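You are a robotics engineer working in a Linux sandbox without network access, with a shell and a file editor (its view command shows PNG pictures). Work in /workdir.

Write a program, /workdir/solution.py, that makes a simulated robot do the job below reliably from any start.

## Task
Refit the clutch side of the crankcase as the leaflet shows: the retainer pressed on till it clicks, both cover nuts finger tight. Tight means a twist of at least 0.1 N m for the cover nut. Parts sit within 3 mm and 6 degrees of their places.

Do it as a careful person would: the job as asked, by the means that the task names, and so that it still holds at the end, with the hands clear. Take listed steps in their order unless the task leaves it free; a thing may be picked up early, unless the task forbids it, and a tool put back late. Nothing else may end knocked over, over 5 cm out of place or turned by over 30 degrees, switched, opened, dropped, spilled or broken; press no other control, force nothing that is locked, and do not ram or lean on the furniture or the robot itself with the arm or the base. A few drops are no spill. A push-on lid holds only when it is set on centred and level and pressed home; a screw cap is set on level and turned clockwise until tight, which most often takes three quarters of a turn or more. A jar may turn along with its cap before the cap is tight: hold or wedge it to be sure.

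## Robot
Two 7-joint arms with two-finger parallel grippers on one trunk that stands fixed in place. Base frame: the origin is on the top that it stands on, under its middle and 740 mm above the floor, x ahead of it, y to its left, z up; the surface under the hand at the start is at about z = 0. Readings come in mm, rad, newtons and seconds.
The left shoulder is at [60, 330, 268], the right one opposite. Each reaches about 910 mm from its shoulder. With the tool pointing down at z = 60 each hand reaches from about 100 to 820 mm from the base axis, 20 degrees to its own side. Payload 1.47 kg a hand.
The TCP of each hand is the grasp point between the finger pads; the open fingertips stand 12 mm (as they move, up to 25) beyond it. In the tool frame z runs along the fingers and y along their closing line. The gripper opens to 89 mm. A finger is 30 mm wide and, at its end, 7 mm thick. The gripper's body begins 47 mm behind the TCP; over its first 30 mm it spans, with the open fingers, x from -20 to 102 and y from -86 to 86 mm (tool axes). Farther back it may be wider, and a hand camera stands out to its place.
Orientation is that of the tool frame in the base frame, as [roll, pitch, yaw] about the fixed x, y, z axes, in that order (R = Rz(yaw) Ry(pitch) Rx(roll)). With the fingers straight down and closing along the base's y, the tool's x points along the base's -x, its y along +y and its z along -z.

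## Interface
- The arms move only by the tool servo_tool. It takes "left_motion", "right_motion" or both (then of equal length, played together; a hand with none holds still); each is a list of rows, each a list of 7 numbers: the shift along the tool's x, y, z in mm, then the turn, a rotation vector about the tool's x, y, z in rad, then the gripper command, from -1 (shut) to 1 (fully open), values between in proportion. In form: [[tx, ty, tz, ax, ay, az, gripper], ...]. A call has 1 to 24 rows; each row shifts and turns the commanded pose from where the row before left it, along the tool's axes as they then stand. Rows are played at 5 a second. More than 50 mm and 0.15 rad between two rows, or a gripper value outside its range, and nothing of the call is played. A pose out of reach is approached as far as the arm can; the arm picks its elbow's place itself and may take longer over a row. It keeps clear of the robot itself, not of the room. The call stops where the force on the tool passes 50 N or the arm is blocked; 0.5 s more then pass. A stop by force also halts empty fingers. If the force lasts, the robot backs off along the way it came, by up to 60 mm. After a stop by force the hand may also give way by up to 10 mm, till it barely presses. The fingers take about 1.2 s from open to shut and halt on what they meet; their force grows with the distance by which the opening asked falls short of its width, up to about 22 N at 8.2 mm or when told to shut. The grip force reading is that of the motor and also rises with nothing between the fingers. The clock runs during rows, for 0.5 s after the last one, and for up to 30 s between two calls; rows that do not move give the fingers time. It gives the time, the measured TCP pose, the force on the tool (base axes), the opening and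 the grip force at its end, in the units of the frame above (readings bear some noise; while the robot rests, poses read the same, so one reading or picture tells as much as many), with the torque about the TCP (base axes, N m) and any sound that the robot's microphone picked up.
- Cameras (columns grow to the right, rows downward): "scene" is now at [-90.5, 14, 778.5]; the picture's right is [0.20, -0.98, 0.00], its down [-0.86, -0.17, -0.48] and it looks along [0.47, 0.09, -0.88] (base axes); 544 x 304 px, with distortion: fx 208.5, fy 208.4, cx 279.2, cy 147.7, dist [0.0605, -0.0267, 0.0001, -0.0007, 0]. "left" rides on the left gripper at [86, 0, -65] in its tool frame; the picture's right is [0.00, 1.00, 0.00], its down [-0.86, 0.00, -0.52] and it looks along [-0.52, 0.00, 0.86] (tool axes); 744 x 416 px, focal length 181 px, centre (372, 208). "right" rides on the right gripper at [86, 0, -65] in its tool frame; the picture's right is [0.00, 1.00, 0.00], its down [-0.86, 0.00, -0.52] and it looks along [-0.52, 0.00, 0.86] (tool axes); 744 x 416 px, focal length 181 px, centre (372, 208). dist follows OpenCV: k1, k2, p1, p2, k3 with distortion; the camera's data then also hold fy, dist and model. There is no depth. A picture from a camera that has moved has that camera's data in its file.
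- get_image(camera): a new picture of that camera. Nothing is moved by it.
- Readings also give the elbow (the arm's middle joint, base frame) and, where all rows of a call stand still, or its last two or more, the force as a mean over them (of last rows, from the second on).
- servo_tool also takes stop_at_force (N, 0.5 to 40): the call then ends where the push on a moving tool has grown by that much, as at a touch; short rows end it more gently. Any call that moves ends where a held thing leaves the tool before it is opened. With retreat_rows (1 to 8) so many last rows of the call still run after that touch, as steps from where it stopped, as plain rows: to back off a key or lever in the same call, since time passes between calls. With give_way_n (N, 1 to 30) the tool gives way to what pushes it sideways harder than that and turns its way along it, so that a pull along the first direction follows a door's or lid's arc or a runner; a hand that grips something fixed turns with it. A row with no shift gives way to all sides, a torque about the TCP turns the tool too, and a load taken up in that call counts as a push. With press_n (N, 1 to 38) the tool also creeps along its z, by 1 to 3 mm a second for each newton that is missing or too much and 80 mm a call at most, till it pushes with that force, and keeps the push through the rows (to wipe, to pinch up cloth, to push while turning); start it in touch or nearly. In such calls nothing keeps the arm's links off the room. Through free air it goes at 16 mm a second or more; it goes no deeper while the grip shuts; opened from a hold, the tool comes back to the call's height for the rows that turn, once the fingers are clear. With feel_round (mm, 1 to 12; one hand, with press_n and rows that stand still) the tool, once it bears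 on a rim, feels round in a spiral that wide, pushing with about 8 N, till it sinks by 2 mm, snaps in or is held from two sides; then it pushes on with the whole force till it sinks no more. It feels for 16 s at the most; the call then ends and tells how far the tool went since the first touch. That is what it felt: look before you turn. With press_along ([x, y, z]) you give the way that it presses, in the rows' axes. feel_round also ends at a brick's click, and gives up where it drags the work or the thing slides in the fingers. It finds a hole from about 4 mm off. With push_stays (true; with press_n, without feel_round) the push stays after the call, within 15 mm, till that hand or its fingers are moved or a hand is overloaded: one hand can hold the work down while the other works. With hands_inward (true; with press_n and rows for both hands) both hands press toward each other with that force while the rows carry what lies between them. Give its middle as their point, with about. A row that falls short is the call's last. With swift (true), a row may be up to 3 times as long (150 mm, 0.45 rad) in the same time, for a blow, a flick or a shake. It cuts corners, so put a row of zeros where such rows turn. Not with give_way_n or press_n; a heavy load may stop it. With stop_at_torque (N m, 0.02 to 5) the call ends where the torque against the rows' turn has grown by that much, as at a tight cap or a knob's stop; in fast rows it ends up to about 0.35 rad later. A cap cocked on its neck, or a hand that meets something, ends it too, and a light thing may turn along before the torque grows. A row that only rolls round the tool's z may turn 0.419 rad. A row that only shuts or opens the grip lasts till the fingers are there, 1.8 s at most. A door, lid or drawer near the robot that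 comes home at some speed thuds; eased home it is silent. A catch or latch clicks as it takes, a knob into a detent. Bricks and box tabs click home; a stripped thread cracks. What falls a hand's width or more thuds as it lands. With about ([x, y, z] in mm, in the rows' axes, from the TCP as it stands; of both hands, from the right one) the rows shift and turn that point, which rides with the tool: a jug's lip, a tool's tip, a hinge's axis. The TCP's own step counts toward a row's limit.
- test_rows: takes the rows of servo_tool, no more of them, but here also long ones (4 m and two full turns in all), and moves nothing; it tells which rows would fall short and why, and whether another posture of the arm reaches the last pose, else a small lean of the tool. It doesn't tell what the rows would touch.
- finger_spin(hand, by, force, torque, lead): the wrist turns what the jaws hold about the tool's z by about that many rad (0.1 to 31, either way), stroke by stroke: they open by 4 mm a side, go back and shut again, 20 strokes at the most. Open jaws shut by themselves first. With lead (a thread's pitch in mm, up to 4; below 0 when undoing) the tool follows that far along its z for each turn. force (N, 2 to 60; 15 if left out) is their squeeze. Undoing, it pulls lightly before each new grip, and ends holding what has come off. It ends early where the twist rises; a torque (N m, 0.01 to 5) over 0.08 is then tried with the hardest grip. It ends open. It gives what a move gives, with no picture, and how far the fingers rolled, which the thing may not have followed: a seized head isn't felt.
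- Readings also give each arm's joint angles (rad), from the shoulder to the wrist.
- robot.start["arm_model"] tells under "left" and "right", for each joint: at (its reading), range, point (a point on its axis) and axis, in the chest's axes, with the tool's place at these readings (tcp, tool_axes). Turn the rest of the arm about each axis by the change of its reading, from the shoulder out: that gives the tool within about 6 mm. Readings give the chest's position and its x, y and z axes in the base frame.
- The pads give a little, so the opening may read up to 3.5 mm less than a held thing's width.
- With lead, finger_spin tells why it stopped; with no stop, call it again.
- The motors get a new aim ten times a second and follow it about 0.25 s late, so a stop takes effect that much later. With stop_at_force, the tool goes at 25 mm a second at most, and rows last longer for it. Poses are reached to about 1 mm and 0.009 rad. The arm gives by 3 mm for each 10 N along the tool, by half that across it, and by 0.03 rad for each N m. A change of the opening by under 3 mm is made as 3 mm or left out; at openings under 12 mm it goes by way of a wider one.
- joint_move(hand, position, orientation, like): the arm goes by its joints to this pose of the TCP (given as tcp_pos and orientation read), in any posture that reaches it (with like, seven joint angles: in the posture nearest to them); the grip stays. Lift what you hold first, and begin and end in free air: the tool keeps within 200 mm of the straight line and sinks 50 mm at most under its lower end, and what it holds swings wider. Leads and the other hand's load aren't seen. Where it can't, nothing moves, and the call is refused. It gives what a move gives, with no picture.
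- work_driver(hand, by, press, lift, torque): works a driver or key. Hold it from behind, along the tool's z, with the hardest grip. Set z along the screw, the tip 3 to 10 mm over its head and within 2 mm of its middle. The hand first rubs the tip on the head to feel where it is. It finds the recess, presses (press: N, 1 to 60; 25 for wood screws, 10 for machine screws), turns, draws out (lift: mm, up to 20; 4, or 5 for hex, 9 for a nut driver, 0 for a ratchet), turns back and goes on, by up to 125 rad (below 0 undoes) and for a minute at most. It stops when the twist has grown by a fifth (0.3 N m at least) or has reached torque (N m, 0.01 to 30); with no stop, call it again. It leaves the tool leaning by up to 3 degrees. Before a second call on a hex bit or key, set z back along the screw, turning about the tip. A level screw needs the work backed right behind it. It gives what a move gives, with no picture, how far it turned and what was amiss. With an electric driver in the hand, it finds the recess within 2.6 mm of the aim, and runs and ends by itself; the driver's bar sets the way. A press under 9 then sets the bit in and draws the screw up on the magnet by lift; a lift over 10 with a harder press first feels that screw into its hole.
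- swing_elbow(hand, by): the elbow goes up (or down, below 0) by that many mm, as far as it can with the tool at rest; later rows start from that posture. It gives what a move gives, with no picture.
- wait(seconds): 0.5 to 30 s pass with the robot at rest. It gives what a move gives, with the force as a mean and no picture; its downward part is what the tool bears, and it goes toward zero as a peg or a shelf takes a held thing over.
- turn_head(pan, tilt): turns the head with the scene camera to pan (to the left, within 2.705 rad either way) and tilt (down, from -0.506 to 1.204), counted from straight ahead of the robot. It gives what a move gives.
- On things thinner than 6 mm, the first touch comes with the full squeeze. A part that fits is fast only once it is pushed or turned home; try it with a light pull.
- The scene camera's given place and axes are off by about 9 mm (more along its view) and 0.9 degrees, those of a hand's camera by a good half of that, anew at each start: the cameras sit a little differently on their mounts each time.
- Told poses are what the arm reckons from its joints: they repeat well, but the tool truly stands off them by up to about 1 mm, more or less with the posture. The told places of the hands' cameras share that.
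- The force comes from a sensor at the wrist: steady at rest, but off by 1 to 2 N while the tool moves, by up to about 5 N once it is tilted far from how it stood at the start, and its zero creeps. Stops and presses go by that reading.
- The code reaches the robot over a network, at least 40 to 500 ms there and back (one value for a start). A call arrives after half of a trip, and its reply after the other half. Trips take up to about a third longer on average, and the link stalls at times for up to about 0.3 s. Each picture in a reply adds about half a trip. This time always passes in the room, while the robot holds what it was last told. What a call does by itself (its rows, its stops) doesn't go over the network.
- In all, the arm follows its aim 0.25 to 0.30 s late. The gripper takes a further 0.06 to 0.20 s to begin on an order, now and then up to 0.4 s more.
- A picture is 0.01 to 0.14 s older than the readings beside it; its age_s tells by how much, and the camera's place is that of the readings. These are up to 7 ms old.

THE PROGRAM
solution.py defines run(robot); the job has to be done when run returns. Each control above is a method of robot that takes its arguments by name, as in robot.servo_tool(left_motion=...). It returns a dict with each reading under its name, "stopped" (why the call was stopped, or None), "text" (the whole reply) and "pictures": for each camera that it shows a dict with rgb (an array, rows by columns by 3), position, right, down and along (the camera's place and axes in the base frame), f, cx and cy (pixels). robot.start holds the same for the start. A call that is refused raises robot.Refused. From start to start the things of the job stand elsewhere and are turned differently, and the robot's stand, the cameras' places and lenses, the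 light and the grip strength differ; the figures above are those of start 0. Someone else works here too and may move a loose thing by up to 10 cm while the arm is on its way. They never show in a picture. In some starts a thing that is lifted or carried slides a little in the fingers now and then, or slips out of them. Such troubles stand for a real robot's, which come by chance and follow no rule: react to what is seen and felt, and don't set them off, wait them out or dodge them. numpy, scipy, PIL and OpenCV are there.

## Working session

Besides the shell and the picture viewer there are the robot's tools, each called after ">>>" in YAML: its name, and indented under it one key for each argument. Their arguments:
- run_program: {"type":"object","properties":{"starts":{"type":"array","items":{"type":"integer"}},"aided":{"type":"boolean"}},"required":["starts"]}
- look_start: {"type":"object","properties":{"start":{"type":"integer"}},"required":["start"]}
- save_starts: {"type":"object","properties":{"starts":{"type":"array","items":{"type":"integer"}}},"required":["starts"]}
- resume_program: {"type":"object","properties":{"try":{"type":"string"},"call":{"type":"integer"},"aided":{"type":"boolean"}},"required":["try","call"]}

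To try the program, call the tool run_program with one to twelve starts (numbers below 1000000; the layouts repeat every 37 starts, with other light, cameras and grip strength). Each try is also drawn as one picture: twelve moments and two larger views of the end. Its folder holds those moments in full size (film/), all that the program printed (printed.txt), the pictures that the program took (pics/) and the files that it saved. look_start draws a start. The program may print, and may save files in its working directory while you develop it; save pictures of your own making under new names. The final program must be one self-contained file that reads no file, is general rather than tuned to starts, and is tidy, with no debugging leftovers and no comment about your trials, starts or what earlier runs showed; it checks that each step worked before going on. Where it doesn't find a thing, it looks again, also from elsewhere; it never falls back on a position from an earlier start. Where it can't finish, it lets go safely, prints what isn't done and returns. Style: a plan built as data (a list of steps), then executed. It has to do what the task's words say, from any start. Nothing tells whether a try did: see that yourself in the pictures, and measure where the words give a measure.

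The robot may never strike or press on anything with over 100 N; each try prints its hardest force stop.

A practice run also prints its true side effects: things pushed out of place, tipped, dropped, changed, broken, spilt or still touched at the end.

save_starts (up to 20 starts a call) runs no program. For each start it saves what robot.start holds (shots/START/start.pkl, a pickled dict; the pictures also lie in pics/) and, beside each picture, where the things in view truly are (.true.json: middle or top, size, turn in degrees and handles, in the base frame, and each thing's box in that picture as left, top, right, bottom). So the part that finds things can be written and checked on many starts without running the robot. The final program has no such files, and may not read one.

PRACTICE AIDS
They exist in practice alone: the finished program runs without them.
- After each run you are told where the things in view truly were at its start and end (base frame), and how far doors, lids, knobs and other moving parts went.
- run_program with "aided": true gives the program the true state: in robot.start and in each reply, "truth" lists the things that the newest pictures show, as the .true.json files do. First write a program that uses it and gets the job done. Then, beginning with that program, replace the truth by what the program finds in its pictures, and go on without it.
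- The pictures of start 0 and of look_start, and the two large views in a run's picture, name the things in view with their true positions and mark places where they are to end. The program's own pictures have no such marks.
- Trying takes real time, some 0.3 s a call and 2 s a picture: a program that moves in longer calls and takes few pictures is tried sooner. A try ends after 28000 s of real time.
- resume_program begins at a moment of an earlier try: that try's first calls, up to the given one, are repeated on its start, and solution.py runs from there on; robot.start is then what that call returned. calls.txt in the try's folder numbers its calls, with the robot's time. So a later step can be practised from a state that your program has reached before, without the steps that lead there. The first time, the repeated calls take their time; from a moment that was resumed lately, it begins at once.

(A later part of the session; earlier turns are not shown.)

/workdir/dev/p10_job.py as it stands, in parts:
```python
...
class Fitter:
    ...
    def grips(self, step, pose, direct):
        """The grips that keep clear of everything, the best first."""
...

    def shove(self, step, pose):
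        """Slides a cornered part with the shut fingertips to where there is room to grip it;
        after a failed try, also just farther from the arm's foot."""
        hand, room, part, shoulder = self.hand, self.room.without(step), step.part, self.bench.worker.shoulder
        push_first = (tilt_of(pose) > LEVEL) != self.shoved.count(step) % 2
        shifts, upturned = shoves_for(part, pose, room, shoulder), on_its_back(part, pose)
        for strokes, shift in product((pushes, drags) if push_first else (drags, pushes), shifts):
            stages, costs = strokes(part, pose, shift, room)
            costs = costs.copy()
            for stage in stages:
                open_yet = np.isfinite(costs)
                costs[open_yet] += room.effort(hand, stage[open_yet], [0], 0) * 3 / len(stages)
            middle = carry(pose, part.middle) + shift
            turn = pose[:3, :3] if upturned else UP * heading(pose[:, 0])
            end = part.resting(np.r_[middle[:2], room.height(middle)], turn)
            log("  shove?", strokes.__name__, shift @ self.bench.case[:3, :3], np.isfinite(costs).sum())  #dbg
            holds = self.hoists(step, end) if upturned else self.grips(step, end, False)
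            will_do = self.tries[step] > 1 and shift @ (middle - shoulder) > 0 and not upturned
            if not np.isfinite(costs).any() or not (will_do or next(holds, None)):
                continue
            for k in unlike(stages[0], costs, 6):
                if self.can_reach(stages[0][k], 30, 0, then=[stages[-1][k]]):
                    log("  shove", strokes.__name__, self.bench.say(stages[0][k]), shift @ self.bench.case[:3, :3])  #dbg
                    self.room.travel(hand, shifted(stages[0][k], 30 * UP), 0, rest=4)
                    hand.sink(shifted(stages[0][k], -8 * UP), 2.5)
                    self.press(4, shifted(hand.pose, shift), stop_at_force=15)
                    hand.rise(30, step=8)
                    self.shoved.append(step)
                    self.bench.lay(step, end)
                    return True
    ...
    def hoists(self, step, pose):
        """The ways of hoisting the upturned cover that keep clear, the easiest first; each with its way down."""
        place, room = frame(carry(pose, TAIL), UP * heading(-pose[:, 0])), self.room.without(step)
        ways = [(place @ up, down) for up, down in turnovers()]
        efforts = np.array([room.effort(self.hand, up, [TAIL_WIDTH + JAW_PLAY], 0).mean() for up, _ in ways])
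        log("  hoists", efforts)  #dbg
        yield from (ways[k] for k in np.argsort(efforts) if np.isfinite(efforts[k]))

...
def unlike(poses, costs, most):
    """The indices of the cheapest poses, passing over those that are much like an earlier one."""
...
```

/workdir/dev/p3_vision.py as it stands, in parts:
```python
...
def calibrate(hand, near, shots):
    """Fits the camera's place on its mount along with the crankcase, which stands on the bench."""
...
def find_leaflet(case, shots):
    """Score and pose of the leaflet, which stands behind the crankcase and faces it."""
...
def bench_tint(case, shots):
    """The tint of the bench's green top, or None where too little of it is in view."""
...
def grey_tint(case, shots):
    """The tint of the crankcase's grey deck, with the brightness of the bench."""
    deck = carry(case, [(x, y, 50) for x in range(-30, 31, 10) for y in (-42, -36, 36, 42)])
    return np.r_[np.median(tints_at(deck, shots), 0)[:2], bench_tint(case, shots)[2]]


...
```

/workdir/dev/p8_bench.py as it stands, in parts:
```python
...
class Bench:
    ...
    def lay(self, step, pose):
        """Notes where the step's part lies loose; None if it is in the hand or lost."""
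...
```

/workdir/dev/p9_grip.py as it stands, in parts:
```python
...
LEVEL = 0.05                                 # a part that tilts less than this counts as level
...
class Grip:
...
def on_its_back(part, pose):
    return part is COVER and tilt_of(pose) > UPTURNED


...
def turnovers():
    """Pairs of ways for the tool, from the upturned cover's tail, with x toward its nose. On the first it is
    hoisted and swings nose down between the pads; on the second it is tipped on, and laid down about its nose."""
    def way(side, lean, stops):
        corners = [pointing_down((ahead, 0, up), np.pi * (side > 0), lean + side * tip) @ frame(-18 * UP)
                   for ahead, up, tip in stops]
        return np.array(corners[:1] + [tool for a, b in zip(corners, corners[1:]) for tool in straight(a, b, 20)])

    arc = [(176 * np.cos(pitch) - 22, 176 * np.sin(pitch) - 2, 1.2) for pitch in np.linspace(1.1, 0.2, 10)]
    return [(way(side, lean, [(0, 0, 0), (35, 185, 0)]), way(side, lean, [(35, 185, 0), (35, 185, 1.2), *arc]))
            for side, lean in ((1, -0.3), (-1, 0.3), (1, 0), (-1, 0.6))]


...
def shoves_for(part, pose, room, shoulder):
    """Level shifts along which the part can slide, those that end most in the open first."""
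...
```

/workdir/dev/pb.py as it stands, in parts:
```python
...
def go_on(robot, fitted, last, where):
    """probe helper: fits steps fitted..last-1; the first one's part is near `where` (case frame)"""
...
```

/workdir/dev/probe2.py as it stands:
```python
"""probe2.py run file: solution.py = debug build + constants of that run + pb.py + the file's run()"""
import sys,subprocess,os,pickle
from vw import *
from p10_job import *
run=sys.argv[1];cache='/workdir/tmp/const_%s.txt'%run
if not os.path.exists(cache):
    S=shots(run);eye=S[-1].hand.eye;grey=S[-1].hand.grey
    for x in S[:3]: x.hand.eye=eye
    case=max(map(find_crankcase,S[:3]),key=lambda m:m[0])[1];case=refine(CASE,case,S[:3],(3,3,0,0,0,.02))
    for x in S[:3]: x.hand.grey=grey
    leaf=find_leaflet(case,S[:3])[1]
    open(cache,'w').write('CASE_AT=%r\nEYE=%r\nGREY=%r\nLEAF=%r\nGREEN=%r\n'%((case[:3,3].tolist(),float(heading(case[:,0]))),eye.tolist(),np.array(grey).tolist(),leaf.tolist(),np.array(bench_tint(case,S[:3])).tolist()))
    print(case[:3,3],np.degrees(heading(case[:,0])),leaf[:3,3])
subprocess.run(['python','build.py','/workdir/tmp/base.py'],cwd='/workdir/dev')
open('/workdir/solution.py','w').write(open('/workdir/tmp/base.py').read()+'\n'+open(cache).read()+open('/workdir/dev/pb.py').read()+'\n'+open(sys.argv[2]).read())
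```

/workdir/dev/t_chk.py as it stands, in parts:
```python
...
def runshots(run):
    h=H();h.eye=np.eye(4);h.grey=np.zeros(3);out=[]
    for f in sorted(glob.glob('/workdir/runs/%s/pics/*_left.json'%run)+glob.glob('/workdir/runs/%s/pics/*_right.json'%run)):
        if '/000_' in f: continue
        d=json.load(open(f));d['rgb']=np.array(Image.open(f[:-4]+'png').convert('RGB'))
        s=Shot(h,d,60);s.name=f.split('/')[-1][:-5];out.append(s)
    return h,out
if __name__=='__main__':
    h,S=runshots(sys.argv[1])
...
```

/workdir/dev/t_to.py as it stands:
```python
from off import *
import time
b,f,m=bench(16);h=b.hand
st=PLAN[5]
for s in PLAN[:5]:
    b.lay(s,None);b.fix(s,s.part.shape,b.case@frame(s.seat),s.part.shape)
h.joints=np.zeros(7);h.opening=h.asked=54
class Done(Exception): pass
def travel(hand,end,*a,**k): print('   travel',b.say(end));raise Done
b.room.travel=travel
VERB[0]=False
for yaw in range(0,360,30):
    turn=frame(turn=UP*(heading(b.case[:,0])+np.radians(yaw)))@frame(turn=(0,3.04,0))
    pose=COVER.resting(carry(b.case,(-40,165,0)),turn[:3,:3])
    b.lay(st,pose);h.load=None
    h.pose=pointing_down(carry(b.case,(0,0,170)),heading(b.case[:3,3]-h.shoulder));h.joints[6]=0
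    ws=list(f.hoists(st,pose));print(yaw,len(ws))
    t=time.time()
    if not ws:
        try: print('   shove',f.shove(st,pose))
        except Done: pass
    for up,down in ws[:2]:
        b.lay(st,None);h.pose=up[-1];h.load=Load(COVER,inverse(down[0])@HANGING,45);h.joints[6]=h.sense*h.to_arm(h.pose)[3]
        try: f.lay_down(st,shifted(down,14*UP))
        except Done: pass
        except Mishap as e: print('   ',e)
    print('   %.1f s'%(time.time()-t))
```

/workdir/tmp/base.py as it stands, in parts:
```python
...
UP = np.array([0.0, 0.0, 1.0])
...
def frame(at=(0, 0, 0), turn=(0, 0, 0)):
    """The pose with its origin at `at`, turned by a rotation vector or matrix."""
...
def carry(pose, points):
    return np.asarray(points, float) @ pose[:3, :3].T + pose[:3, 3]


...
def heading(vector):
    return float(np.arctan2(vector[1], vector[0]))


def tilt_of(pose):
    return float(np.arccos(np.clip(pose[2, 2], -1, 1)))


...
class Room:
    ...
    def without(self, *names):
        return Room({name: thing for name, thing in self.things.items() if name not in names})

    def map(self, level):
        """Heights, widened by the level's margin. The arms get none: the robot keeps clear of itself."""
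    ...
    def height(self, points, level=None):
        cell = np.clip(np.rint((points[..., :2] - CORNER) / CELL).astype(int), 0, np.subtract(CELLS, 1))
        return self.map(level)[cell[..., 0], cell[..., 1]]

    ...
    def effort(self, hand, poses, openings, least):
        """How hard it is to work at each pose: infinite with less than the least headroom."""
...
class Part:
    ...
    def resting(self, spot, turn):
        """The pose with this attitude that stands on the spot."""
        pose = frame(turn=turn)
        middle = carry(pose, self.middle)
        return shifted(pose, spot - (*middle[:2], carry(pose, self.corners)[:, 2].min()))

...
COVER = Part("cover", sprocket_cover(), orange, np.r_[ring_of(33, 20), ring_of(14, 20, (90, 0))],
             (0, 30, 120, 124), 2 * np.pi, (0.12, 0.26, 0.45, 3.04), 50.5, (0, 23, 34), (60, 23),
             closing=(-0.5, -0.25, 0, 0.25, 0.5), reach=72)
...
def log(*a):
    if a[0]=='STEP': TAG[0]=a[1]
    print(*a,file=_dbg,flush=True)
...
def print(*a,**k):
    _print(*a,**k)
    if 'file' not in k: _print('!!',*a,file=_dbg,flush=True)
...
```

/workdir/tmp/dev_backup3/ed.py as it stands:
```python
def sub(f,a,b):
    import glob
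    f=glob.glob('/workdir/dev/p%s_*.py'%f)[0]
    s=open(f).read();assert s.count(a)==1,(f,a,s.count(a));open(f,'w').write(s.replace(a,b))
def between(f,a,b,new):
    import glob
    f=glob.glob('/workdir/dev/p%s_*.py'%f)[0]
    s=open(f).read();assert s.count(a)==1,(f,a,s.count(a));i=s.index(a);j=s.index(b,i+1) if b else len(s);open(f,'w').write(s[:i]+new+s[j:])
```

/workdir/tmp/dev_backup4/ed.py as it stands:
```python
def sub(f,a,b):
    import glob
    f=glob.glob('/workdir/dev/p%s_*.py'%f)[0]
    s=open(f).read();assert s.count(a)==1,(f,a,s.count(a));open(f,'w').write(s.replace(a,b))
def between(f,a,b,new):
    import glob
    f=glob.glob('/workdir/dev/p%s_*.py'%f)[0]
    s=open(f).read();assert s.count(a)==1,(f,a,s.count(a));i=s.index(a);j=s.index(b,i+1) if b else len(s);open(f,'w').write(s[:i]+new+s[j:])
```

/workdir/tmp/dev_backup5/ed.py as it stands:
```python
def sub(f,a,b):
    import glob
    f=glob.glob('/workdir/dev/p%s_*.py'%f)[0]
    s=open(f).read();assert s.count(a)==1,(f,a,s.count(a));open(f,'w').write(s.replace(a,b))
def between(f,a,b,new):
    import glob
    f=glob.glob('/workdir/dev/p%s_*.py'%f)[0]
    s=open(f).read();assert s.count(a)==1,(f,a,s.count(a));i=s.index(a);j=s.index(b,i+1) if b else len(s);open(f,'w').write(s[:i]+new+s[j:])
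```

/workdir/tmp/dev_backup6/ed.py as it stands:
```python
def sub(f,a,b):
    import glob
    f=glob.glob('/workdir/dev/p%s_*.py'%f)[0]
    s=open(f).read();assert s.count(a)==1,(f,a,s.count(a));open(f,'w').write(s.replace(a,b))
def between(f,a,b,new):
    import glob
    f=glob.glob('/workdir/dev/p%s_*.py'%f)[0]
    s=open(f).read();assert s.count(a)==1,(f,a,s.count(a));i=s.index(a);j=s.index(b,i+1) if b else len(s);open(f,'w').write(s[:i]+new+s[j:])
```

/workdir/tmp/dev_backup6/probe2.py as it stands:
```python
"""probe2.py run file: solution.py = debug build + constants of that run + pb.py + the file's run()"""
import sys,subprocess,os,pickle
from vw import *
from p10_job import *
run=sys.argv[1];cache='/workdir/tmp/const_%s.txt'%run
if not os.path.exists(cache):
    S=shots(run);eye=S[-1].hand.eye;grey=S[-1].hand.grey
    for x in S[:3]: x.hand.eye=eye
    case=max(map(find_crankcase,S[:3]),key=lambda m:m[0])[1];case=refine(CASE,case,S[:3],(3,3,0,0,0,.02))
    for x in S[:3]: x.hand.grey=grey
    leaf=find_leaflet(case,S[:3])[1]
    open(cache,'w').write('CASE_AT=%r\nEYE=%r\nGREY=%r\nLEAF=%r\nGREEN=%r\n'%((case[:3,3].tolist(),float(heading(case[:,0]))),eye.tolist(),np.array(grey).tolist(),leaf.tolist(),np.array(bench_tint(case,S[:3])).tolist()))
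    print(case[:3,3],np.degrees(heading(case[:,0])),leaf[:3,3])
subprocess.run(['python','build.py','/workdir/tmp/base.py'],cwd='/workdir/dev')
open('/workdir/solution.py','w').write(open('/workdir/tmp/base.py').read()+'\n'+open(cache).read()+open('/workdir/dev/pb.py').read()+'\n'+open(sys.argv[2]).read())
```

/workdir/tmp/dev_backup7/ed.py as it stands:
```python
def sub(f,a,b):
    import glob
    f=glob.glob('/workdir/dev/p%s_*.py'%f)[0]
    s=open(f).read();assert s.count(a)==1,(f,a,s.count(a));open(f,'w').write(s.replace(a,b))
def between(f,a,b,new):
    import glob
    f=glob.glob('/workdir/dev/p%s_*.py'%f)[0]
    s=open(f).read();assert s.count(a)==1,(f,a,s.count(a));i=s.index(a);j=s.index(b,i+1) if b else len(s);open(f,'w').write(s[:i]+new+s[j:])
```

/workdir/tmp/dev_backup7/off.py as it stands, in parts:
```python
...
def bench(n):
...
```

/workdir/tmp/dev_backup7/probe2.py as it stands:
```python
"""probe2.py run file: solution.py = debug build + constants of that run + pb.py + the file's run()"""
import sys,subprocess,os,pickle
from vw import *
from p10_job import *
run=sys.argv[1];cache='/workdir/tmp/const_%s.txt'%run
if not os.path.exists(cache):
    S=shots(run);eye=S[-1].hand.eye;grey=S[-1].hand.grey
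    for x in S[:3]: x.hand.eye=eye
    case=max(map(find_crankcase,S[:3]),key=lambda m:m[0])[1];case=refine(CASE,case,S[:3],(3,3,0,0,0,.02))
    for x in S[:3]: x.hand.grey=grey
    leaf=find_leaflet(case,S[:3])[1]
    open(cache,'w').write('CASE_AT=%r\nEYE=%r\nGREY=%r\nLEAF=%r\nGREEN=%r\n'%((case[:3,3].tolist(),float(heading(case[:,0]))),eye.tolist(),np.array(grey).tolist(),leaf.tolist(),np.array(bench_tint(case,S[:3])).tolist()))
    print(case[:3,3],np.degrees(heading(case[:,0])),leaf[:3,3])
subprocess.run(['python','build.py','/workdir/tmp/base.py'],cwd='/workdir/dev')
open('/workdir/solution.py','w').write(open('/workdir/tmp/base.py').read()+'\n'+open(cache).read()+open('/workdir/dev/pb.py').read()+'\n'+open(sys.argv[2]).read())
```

```bash
cd /workdir/dev; export OMP_NUM_THREADS=1; python - <<'EOF'
from ed import *
sub(9,'''    return [(way(side, lean, [(0, 0, 0), (35, 185, 0)]), way(side, lean, [(35, 185, 0), (35, 185, 1.2), *arc]))
            for side, lean in ((1, -0.3), (-1, 0.3), (1, 0), (-1, 0.6))]
''','''    return [(way(side, lean, [(0, 0, side * (first - lean)), (35, 185, 0)]),
             way(side, lean, [(35, 185, 0), (35, 185, 1.2), *arc]))
            for side, lean in ((1, -0.3), (-1, 0.3), (1, 0), (-1, 0.6)) for first in (0, -0.3, 0.3, 0.55)]
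''')
sub(10,'''            will_do = self.tries[step] > 1 and shift @ (middle - shoulder) > 0 and not upturned
''','''            will_do = self.tries[step] > 1 + 2 * upturned and (upturned or shift @ (middle - shoulder) > 0)
''')
EOF
python t_to.py; cat > t_to2.py <<'EOF'
exec(open('t_to.py').read().split('for yaw in range')[0])
for at in ((-40,165),(60,150),(200,120),(100,-140),(250,0),(-150,-100),(280,140)):
  row=[]
  for yaw in range(0,360,30):
    turn=frame(turn=UP*(heading(b.case[:,0])+np.radians(yaw)))@frame(turn=(0,3.04,0))
    pose=COVER.resting(carry(b.case,(*at,0)),turn[:3,:3]);b.lay(st,pose);h.load=None
    row.append(len(list(f.hoists(st,pose))))
  print(at,row)
EOF
python t_to2.py
```

```text
0 11
   travel [ 24.7 139.7 216.2] tilt 162.8 yaw -164.9
   travel [ 24.7 139.7 216.2] tilt 162.8 yaw -164.9
   0.6 s
30 16
   travel [ 24.7 139.7 216.2] tilt 162.8 yaw -164.9
   travel [ 24.7 139.7 216.2] tilt 162.8 yaw -164.9
   0.5 s
60 6
   travel [437.  -15.  216.2] tilt 162.8 yaw 45.1
   travel [ -56.  -182.5  213.9] tilt 145.6 yaw -164.9
   0.5 s
90 10
   travel [437.  -15.  216.2] tilt 162.8 yaw 45.1
   travel [ -56.  -182.5  213.9] tilt 145.6 yaw -164.9
   0.5 s
120 2
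   travel [437.  -15.  216.2] tilt 162.8 yaw 45.1
   travel [ -56.  -182.5  213.9] tilt 145.6 yaw -164.9
   0.5 s
150 7
   travel [437.  -15.  216.2] tilt 162.8 yaw 45.1
   travel [437.  -15.  216.2] tilt 162.8 yaw 45.1
   0.5 s
180 16
   travel [437.  -15.  216.2] tilt 162.8 yaw 45.1
   travel [ -56.  -182.5  213.9] tilt 145.6 yaw -164.9
   0.5 s
210 0
   travel [ 77.6 210.   56.6] tilt 168.5 yaw -174.9
   3.5 s
240 0
   travel [ 64.8 204.5  56.6] tilt 168.5 yaw -164.9
   1.5 s
270 0
   shove False
   0.0 s
300 0
   travel [ 34.2 195.8  55.7] tilt 180.0 yaw -154.9
   1.8 s
330 0
   travel [ 75.2 209.   56.6] tilt 168.5 yaw -174.9
   3.4 s
(-40, 165) [11, 16, 6, 10, 2, 7, 16, 0, 0, 0, 0, 0]
(60, 150) [14, 6, 0, 0, 0, 10, 16, 10, 0, 0, 0, 8]
(200, 120) [16, 0, 8, 0, 4, 14, 16, 12, 10, 0, 0, 14]
(100, -140) [4, 10, 16, 16, 6, 1, 6, 4, 0, 0, 0, 0]
(250, 0) [6, 0, 0, 0, 0, 4, 16, 16, 10, 4, 0, 0]
(-150, -100) [2, 14, 16, 16, 14, 4, 0, 8, 0, 4, 4, 2]
(280, 140) [16, 14, 10, 4, 10, 16, 16, 14, 14, 4, 0, 14]
```

```bash
cd /workdir/dev; export OMP_NUM_THREADS=1; python - <<'EOF'
from ed import *
between(10,'    def shove(self, step, pose):','            for k in unlike(stages[0], costs, 6):','''    def shove(self, step, pose):
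        """Slides a cornered part with the shut fingertips to where there is room to grip it;
        failing that, from the second try on, to anywhere more in the open."""
        hand, room, part, shoulder = self.hand, self.room.without(step), step.part, self.bench.worker.shoulder
        push_first = (tilt_of(pose) > LEVEL) != self.shoved.count(step) % 2
        shifts, upturned = shoves_for(part, pose, room, shoulder), on_its_back(part, pose)
        for fussy, strokes, shift in product((True, False)[:self.tries[step]],
                                             (pushes, drags) if push_first else (drags, pushes), shifts):
            stages, costs = strokes(part, pose, shift, room)
            costs = costs.copy()
            for stage in stages:
                open_yet = np.isfinite(costs)
                costs[open_yet] += room.effort(hand, stage[open_yet], [0], 0) * 3 / len(stages)
            middle = carry(pose, part.middle) + shift
            turn = pose[:3, :3] if upturned else UP * heading(pose[:, 0])
            end = part.resting(np.r_[middle[:2], room.height(middle)], turn)
            log("  shove?", strokes.__name__, shift @ self.bench.case[:3, :3], np.isfinite(costs).sum())  #dbg
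            holds = self.hoists(step, end) if upturned else self.grips(step, end, False)
            outward = upturned or shift @ (middle - shoulder) > 0
            if not np.isfinite(costs).any() or not (next(holds, None) if fussy else outward):
                continue
''')
s=open('t_chk.py').read().replace("if __name__==","""def const(run):
    h,S=runshots(run)
    case=max(map(find_crankcase,S[:3]),key=lambda m:m[0])[1]
    case=calibrate(h,case,S[:3]);h.grey=grey_tint(case,S[:3])
    leaf=find_leaflet(case,S[:3])[1]
    open('/workdir/tmp/const_%s.txt'%run,'w').write('CASE_AT=%r\\nEYE=%r\\nGREY=%r\\nLEAF=%r\\nGREEN=%r\\n'%((case[:3,3].tolist(),float(heading(case[:,0]))),h.eye.tolist(),np.array(h.grey).tolist(),leaf.tolist(),np.array(bench_tint(case,S[:3])).tolist()))
if __name__==""");open('t_chk.py','w').write(s)
EOF
python -c "
from t_chk import *
const('063_start1052');const('063_start1053')"; cat > ../tmp/pr8.py <<'EOF'
def run(robot):
    global MOST_TRIES
    MOST_TRIES = 3
    go_on(robot, 5, 6, (-40, 159, 10))
EOF
python probe2.py 063_start1052 ../tmp/pr8.py
```

```text
2194 lines
```

>>> resume_program:
  try: "063_start1052"
  call: 446

```text
start 1052: the program ran to its end; ended at 1883 s after 346 calls; force stops 0; side effects: none; picture: runs/066_start1052/film.png
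truly, at the start (base frame, mm): needle bearing middle [644.0, 302.0, 7.0], turned -69.0 degrees; clutch drum middle [359.0, 427.0, 13.0], turned 20.0 degrees; rim sprocket middle [749.0, 442.0, 4.0], turned -101.0 degrees; steel side plate middle [234.0, 270.0, 23.0], turned -161.0 degrees; sprocket cover middle [344.0, -13.0, 18.0], turned -49.0 degrees; push-on retainer middle [387.0, 161.0, 5.0], turned -5.0 degrees; cover nut middle [457.0, 107.0, 6.0], turned 87.0 degrees; cover nut middle [362.0, 120.0, 6.0], turned -90.0 degrees; clutch leaflet middle [733.0, 176.0, 133.0], turned -136.0 degrees; square parts board middle [624.0, 528.0, 8.0], turned -135.0 degrees
truly, at the end (base frame, mm): clutch drum middle [464.0, 390.0, 68.0], turned -75.0 degrees; rim sprocket middle [464.0, 390.0, 73.0], turned -75.0 degrees; steel side plate middle [401.0, 326.0, 71.0], turned -135.0 degrees; sprocket cover middle [373.0, 11.0, 18.0], turned -161.0 degrees; push-on retainer middle [465.0, 390.0, 86.0], turned -48.0 degrees; cover nut middle [362.0, 120.0, 6.0], turned -90.0 degrees
cover on the studs: it could not be gripped squarely
cover on the studs: it slipped out of the fingers
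cover on the studs: it slipped out of the fingers
['cover on the studs'] 1883
```

```bash
cd /workdir; grep -v -E "test_rows|raise|grip\?|shove\?" runs/065*/debug.txt | cut -c1-200 | head -80
```

```text
grep: runs/065*/debug.txt: No such file or directory
```

```bash
cd /workdir; grep -v -E "test_rows|raise|grip\?|shove\?|hoists \[inf inf inf inf inf inf inf inf inf inf inf inf inf inf inf inf" runs/066*/debug.txt | cut -c1-170 | head -150
```

```text
seen cover on the studs [ 45.7 171.8  37.3] tilt 174.1 yaw -18.6
seen first cover nut tight [205.6 193.2   0.6] tilt 0.0 yaw 158.2
seen second cover nut tight [264.1 117.   -0. ] tilt 0.0 yaw 163.9
STEP cover on the studs 999
  inspect cover 0.1 0.14 [ 37.3 174.3  14.2] tilt 8.0 yaw 169.7
  inspect cover 0.46 0.57 [ 45.8 172.4  37.5] tilt 174.1 yaw -18.5
  inspect cover 0.59 0.7 [ 46.2 172.3  37.7] tilt 173.9 yaw -18.7
  hoists [0.35 0.45 0.35 0.36 0.04 0.04 0.13  inf 0.35 0.43 0.36 0.36 0.04 0.04 0.2   inf]
  again [-0.01  0.44 -0.62] 0.42
  shut 58.8 [-0.05  0.12  0.24] [-0.2 -0.2  0.4]
  again [-0.18 -0.06 -0.04] 0.55
  held [ 99.56  -0.16 -36.13]
  hoisted 58.8 [ 0.1 -0.4 -1.6] None
  lay down [416.  -8.   0.] tilt 0.0 yaw 44.8 58.8
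  turned 58.4 [-0.1  0.   0.5] None
  inspect cover 0.03 0.07 [492.9  93.6  41. ] tilt 26.1 yaw -130.5
  inspect cover 0.46 0.57 [597.7 174.9  37.3] tilt 174.3 yaw -134.8
  inspect cover 0.61 0.71 [597.5 174.6  37.3] tilt 174.2 yaw -134.8
  hoists [ inf  inf  inf  inf 0.   0.    inf  inf  inf  inf  inf  inf 0.07 0.04  inf  inf]
  again [-0.11 -0.17 -0.19] 0.42
  shut 58.8 [-0.25 -0.03  0.  ] [ 0.2 -0.6  0.2]
  again [0.3  0.11 0.01] 0.48
  held [ 99.73  -0.37 -36.35]
  hoisted 58.8 [ 0.  -0.4 -1.6] None
  lay down [444.  20.   0.] tilt 0.0 yaw 74.8 58.8
  turned 58.1 [ 0.  -0.1 -0.2] None
  inspect cover 0.03 0.03 [476.2 158.6   2.5] tilt 0.5 yaw -115.1
  inspect cover 0.44 0.55 [510.2 269.7  37.4] tilt 174.1 yaw -106.1
  inspect cover 0.61 0.74 [510.2 269.6  37.2] tilt 174.1 yaw -106.1
  hoists [ inf  inf  inf  inf 0.   0.    inf  inf  inf  inf  inf  inf 0.14 0.07  inf  inf]
  again [ 0.16 -0.13 -0.1 ] 0.41
  shut 58.8 [-0.22 -0.51  0.14] [ 0.  -0.3  0.6]
  again [ 0.53 -0.05 -0.11] 0.51
  held [ 99.67   0.22 -35.68]
  hoisted 58.8 [ 0.  -0.3 -1.3] None
  lay down [472.  76.   0.] tilt 0.0 yaw 104.8 58.8
  turned 58.4 [-0.3 -0.2 -0.1] None
  inspect cover 0.04 0.04 [437.7 213.1   1.8] tilt 0.1 yaw -67.9
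  inspect cover 0.45 0.56 [406.7 324.6  37.3] tilt 174.3 yaw -75.7
  inspect cover 0.61 0.75 [406.5 324.5  37. ] tilt 174.0 yaw -75.7
  hoists [0.46 0.62 0.46 0.46 0.01 0.01 0.17  inf 0.46 0.56 0.46 0.46 0.05 0.04 0.52  inf]
  again [ 0.21 -0.29  0.07] 0.39
  shut 58.4 [0.1  0.35 0.25] [-0.2  0.1  0.7]
  again [ 0.16 -0.45 -0.26] 0.48
  held [100.05  -0.16 -36.27]
  hoisted 58.4 [-0.2 -0.4 -1.2] None
  lay down [472.  76.   0.] tilt 0.0 yaw 104.8 58.4
  turned 58.1 [-0.8 -0.3  0.6] None
  inspect cover 0.04 0.04 [442.2 215.1   9.6] tilt 0.1 yaw -76.0
  inspect cover 0.46 0.57 [403.6 327.3  37.3] tilt 174.3 yaw -74.6
  inspect cover 0.62 0.76 [403.5 327.1  37.1] tilt 174.1 yaw -74.7
  hoists [0.45 0.6  0.45 0.45 0.01 0.01 0.16  inf 0.45 0.55 0.45 0.46 0.04 0.03 0.49  inf]
  again [-0.07 -0.29 -0.41] 0.39
  shut 58.8 [ 0.15 -0.37 -0.38] [ 0.1 -0.9  0.6]
  again [ 0.41  0.29 -0.04] 0.51
  held [ 99.46  -0.33 -36.55]
  hoisted 58.8 [ 0.  -0.4 -1.1] None
  lay down [472.  76.   0.] tilt 0.0 yaw 104.8 58.8
  turned 0.0 [0.3 0.  2.5] stopped in row 10 (left hand): the force on the tool changed by as much as was asked; the commanded pose now lies on the row's line, as far alo
  inspect cover 0.43 0.54 [441.3 181.3  38. ] tilt 174.1 yaw -78.5
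  inspect cover 0.58 0.7 [441.5 181.2  37.8] tilt 174.1 yaw -78.6
  hoists [0.42  inf 0.42 0.42 0.02 0.02  inf  inf 0.42  inf 0.42 0.42 0.02 0.02  inf  inf]
  again [ 0.08  0.1  -0.57] 0.4
  shut 58.8 [-0.23 -0.62  0.29] [-0.4 -0.1  0.7]
  again [ 0.19  0.6  -0.05] 0.52
  held [ 99.54  -0.35 -35.82]
  hoisted 58.8 [ 0.  -0.2 -1.4] None
  lay down [444.  20.   0.] tilt 0.0 yaw 74.8 58.8
  turned 58.4 [-0.1 -0.7 -0.2] None
!! cover on the studs: it could not be gripped squarely
STEP cover on the studs 1552
  inspect cover 0.02 0.02 [426.7  71.6   0.3] tilt 0.2 yaw 57.3
  inspect cover 0.44 0.55 [509.2 270.5  37.7] tilt 174.2 yaw -102.0
  inspect cover 0.61 0.74 [509.  270.   37.1] tilt 174.0 yaw -102.0
  hoists [ inf  inf  inf  inf 0.   0.    inf  inf  inf  inf  inf  inf 0.13 0.07  inf  inf]
  again [ 0.3  -0.14  0.02] 0.4
  shut 58.8 [ 0.05  0.24 -0.21] [ 0.  -0.5  0.5]
  again [ 0.02  0.11 -0.22] 0.5
  held [ 99.81  -0.24 -36.36]
  hoisted 58.8 [ 0.1 -0.2 -1.2] None
  lay down [472.  76.   0.] tilt 0.0 yaw 104.8 58.8
  turned 58.1 [-0.1 -0.1  0.3] None
  inspect cover 0.03 0.03 [438.4 213.6   8.6] tilt 0.3 yaw -68.9
  inspect cover 0.48 0.59 [404.6 326.4  37.3] tilt 174.2 yaw -74.3
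  inspect cover 0.63 0.75 [404.4 326.3  36.9] tilt 174.1 yaw -74.3
  hoists [0.45 0.6  0.45 0.45 0.02 0.01 0.16  inf 0.45 0.55 0.45 0.45 0.04 0.03 0.49  inf]
  again [0.09 0.22 0.01] 0.39
  shut 58.8 [0.15 0.11 0.06] [ 0.1 -0.3  0.5]
  again [ 0.01  0.12 -0.27] 0.47
  held [ 99.82  -0.17 -36.03]
  hoisted 58.8 [ 0.1 -0.1 -0.9] None
  lay down [472.  76.   0.] tilt 0.0 yaw 104.8 58.8
  turned 58.1 [-0.5 -0.4  0.5] None
  inspect cover 0.04 0.04 [439.3 214.1   5.5] tilt 0.2 yaw -71.3
  inspect cover 0.49 0.6 [406.5 326.4  37.2] tilt 174.2 yaw -75.5
  inspect cover 0.64 0.75 [406.5 326.2  37. ] tilt 174.1 yaw -75.6
  hoists [0.46 0.61 0.46 0.46 0.01 0.01 0.17  inf 0.46 0.56 0.46 0.46 0.05 0.04 0.51  inf]
  again [-0.05 -0.25  0.14] 0.39
  shut 59.1 [ 0.62 -0.22  0.49] [-0.2  0.1  1.4]
  again [-0.14 -0.05 -0.17] 0.5
  held [ 98.95   0.32 -35.79]
!! cover on the studs: it slipped out of the fingers
  unwound [-0.14 -0.17 -0.    1.55 -0.    1.76  0.  ]
STEP cover on the studs 1798
  inspect cover 0.05 0.05 [433.2 207.1  77.7] tilt 0.4 yaw -12.1
  inspect cover 0.35 0.46 [397.1 304.9  37.8] tilt 174.2 yaw -68.4
  inspect cover 0.62 0.79 [397.  304.4  34.8] tilt 174.8 yaw -68.1
  hoists [0.41 0.54 0.41 0.41 0.02 0.02 0.15  inf 0.41 0.5  0.41 0.41 0.02 0.02 0.35  inf]
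  again [ 0.06 -0.37  2.52] 0.41
  shut 58.4 [0.19 0.51 0.25] [ 0.3 -0.4  0.7]
  again [ 0.38 -0.5  -0.12] 0.49
  held [101.27   0.44 -34.37]
  hoisted 58.4 [ 0.3 -0.1 -0.7] None
!! cover on the studs: it slipped out of the fingers
  unwound [-0.14 -0.17 -0.01  1.55  0.    1.76  0.  ]
!! ['cover on the studs'] 1883
```

View /workdir/runs/066_start1052/film.png

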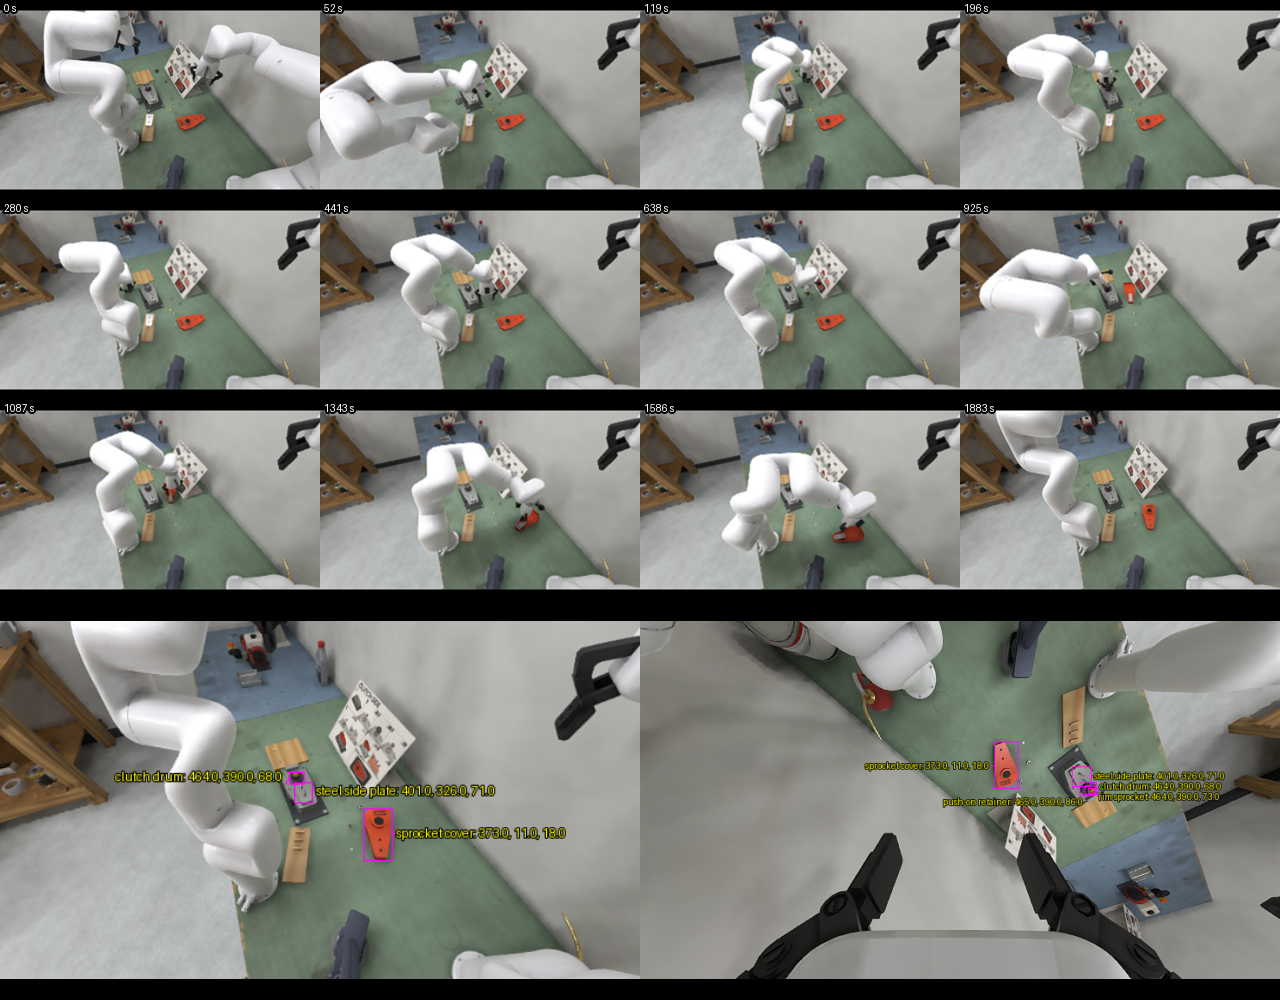

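```bash
cd /workdir/dev; wc -l p*.py; grep -n "turnovers\|TAIL\|HANGING\|LAID_DOWN\|def hoists\|def turn_over\|def lay_down\|bare_spots\|on_its_back" p*.py
```

```text
   529 p10_job.py
   172 p1_geom.py
   112 p2_shapes.py
   293 p3_vision.py
   221 p4_hand.py
   143 p5_room.py
    48 p6_look.py
   247 p7_find.py
   240 p8_bench.py
   165 p9_grip.py
    30 pb.py
     4 probe.py
    15 probe2.py
  2219 total
p10_job.py:126:        shifts, upturned = shoves_for(part, pose, room, shoulder), on_its_back(part, pose)
p10_job.py:154:    def hoists(self, step, pose):
p10_job.py:156:        place, room = frame(carry(pose, TAIL), UP * heading(-pose[:, 0])), self.room.without(step)
p10_job.py:157:        ways = [(place @ up, down) for up, down in turnovers()]
p10_job.py:158:        efforts = np.array([room.effort(self.hand, up, [TAIL_WIDTH + JAW_PLAY], 0).mean() for up, _ in ways])
p10_job.py:162:    def turn_over(self, step, pose):
p10_job.py:164:        hand, opening = self.hand, TAIL_WIDTH + JAW_PLAY
p10_job.py:165:        for up, down in self.hoists(step, pose) if on_its_back(step.part, pose) else ():
p10_job.py:167:                self.take_hold(step, pose, [], Grip(inverse(up[0]) @ pose, TAIL_WIDTH, opening, 5, False, False))
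p10_job.py:168:                hand.load = Load(COVER, inverse(down[0]) @ HANGING, TAIL_WIDTH - 12)
p10_job.py:175:    def lay_down(self, step, way):
p10_job.py:179:        spots, gaps = self.bench.bare_spots([carry(turn @ LAID_DOWN, COVER.hull) for turn in turns])
p10_job.py:193:        self.bench.lay(step, places[k] @ LAID_DOWN)
p10_job.py:255:        spots, gaps = self.bench.bare_spots([carry(part, load.part.hull) for part, _ in ways])
p8_bench.py:184:    def bare_spots(self, outlines):
p9_grip.py:11:TAIL, TAIL_WIDTH = np.array([113.0, 0, 11]), 57.0                    # where the upturned cover is gripped
p9_grip.py:12:HANGING = frame((35, 0, 185), (0, -np.pi / 2, 0)) @ frame(-TAIL)     # its pose halfway through a turnover
p9_grip.py:13:LAID_DOWN = frame((37, 0, 0))                                        # and at the end
p9_grip.py:99:def on_its_back(part, pose):
p9_grip.py:104:def turnovers():
```

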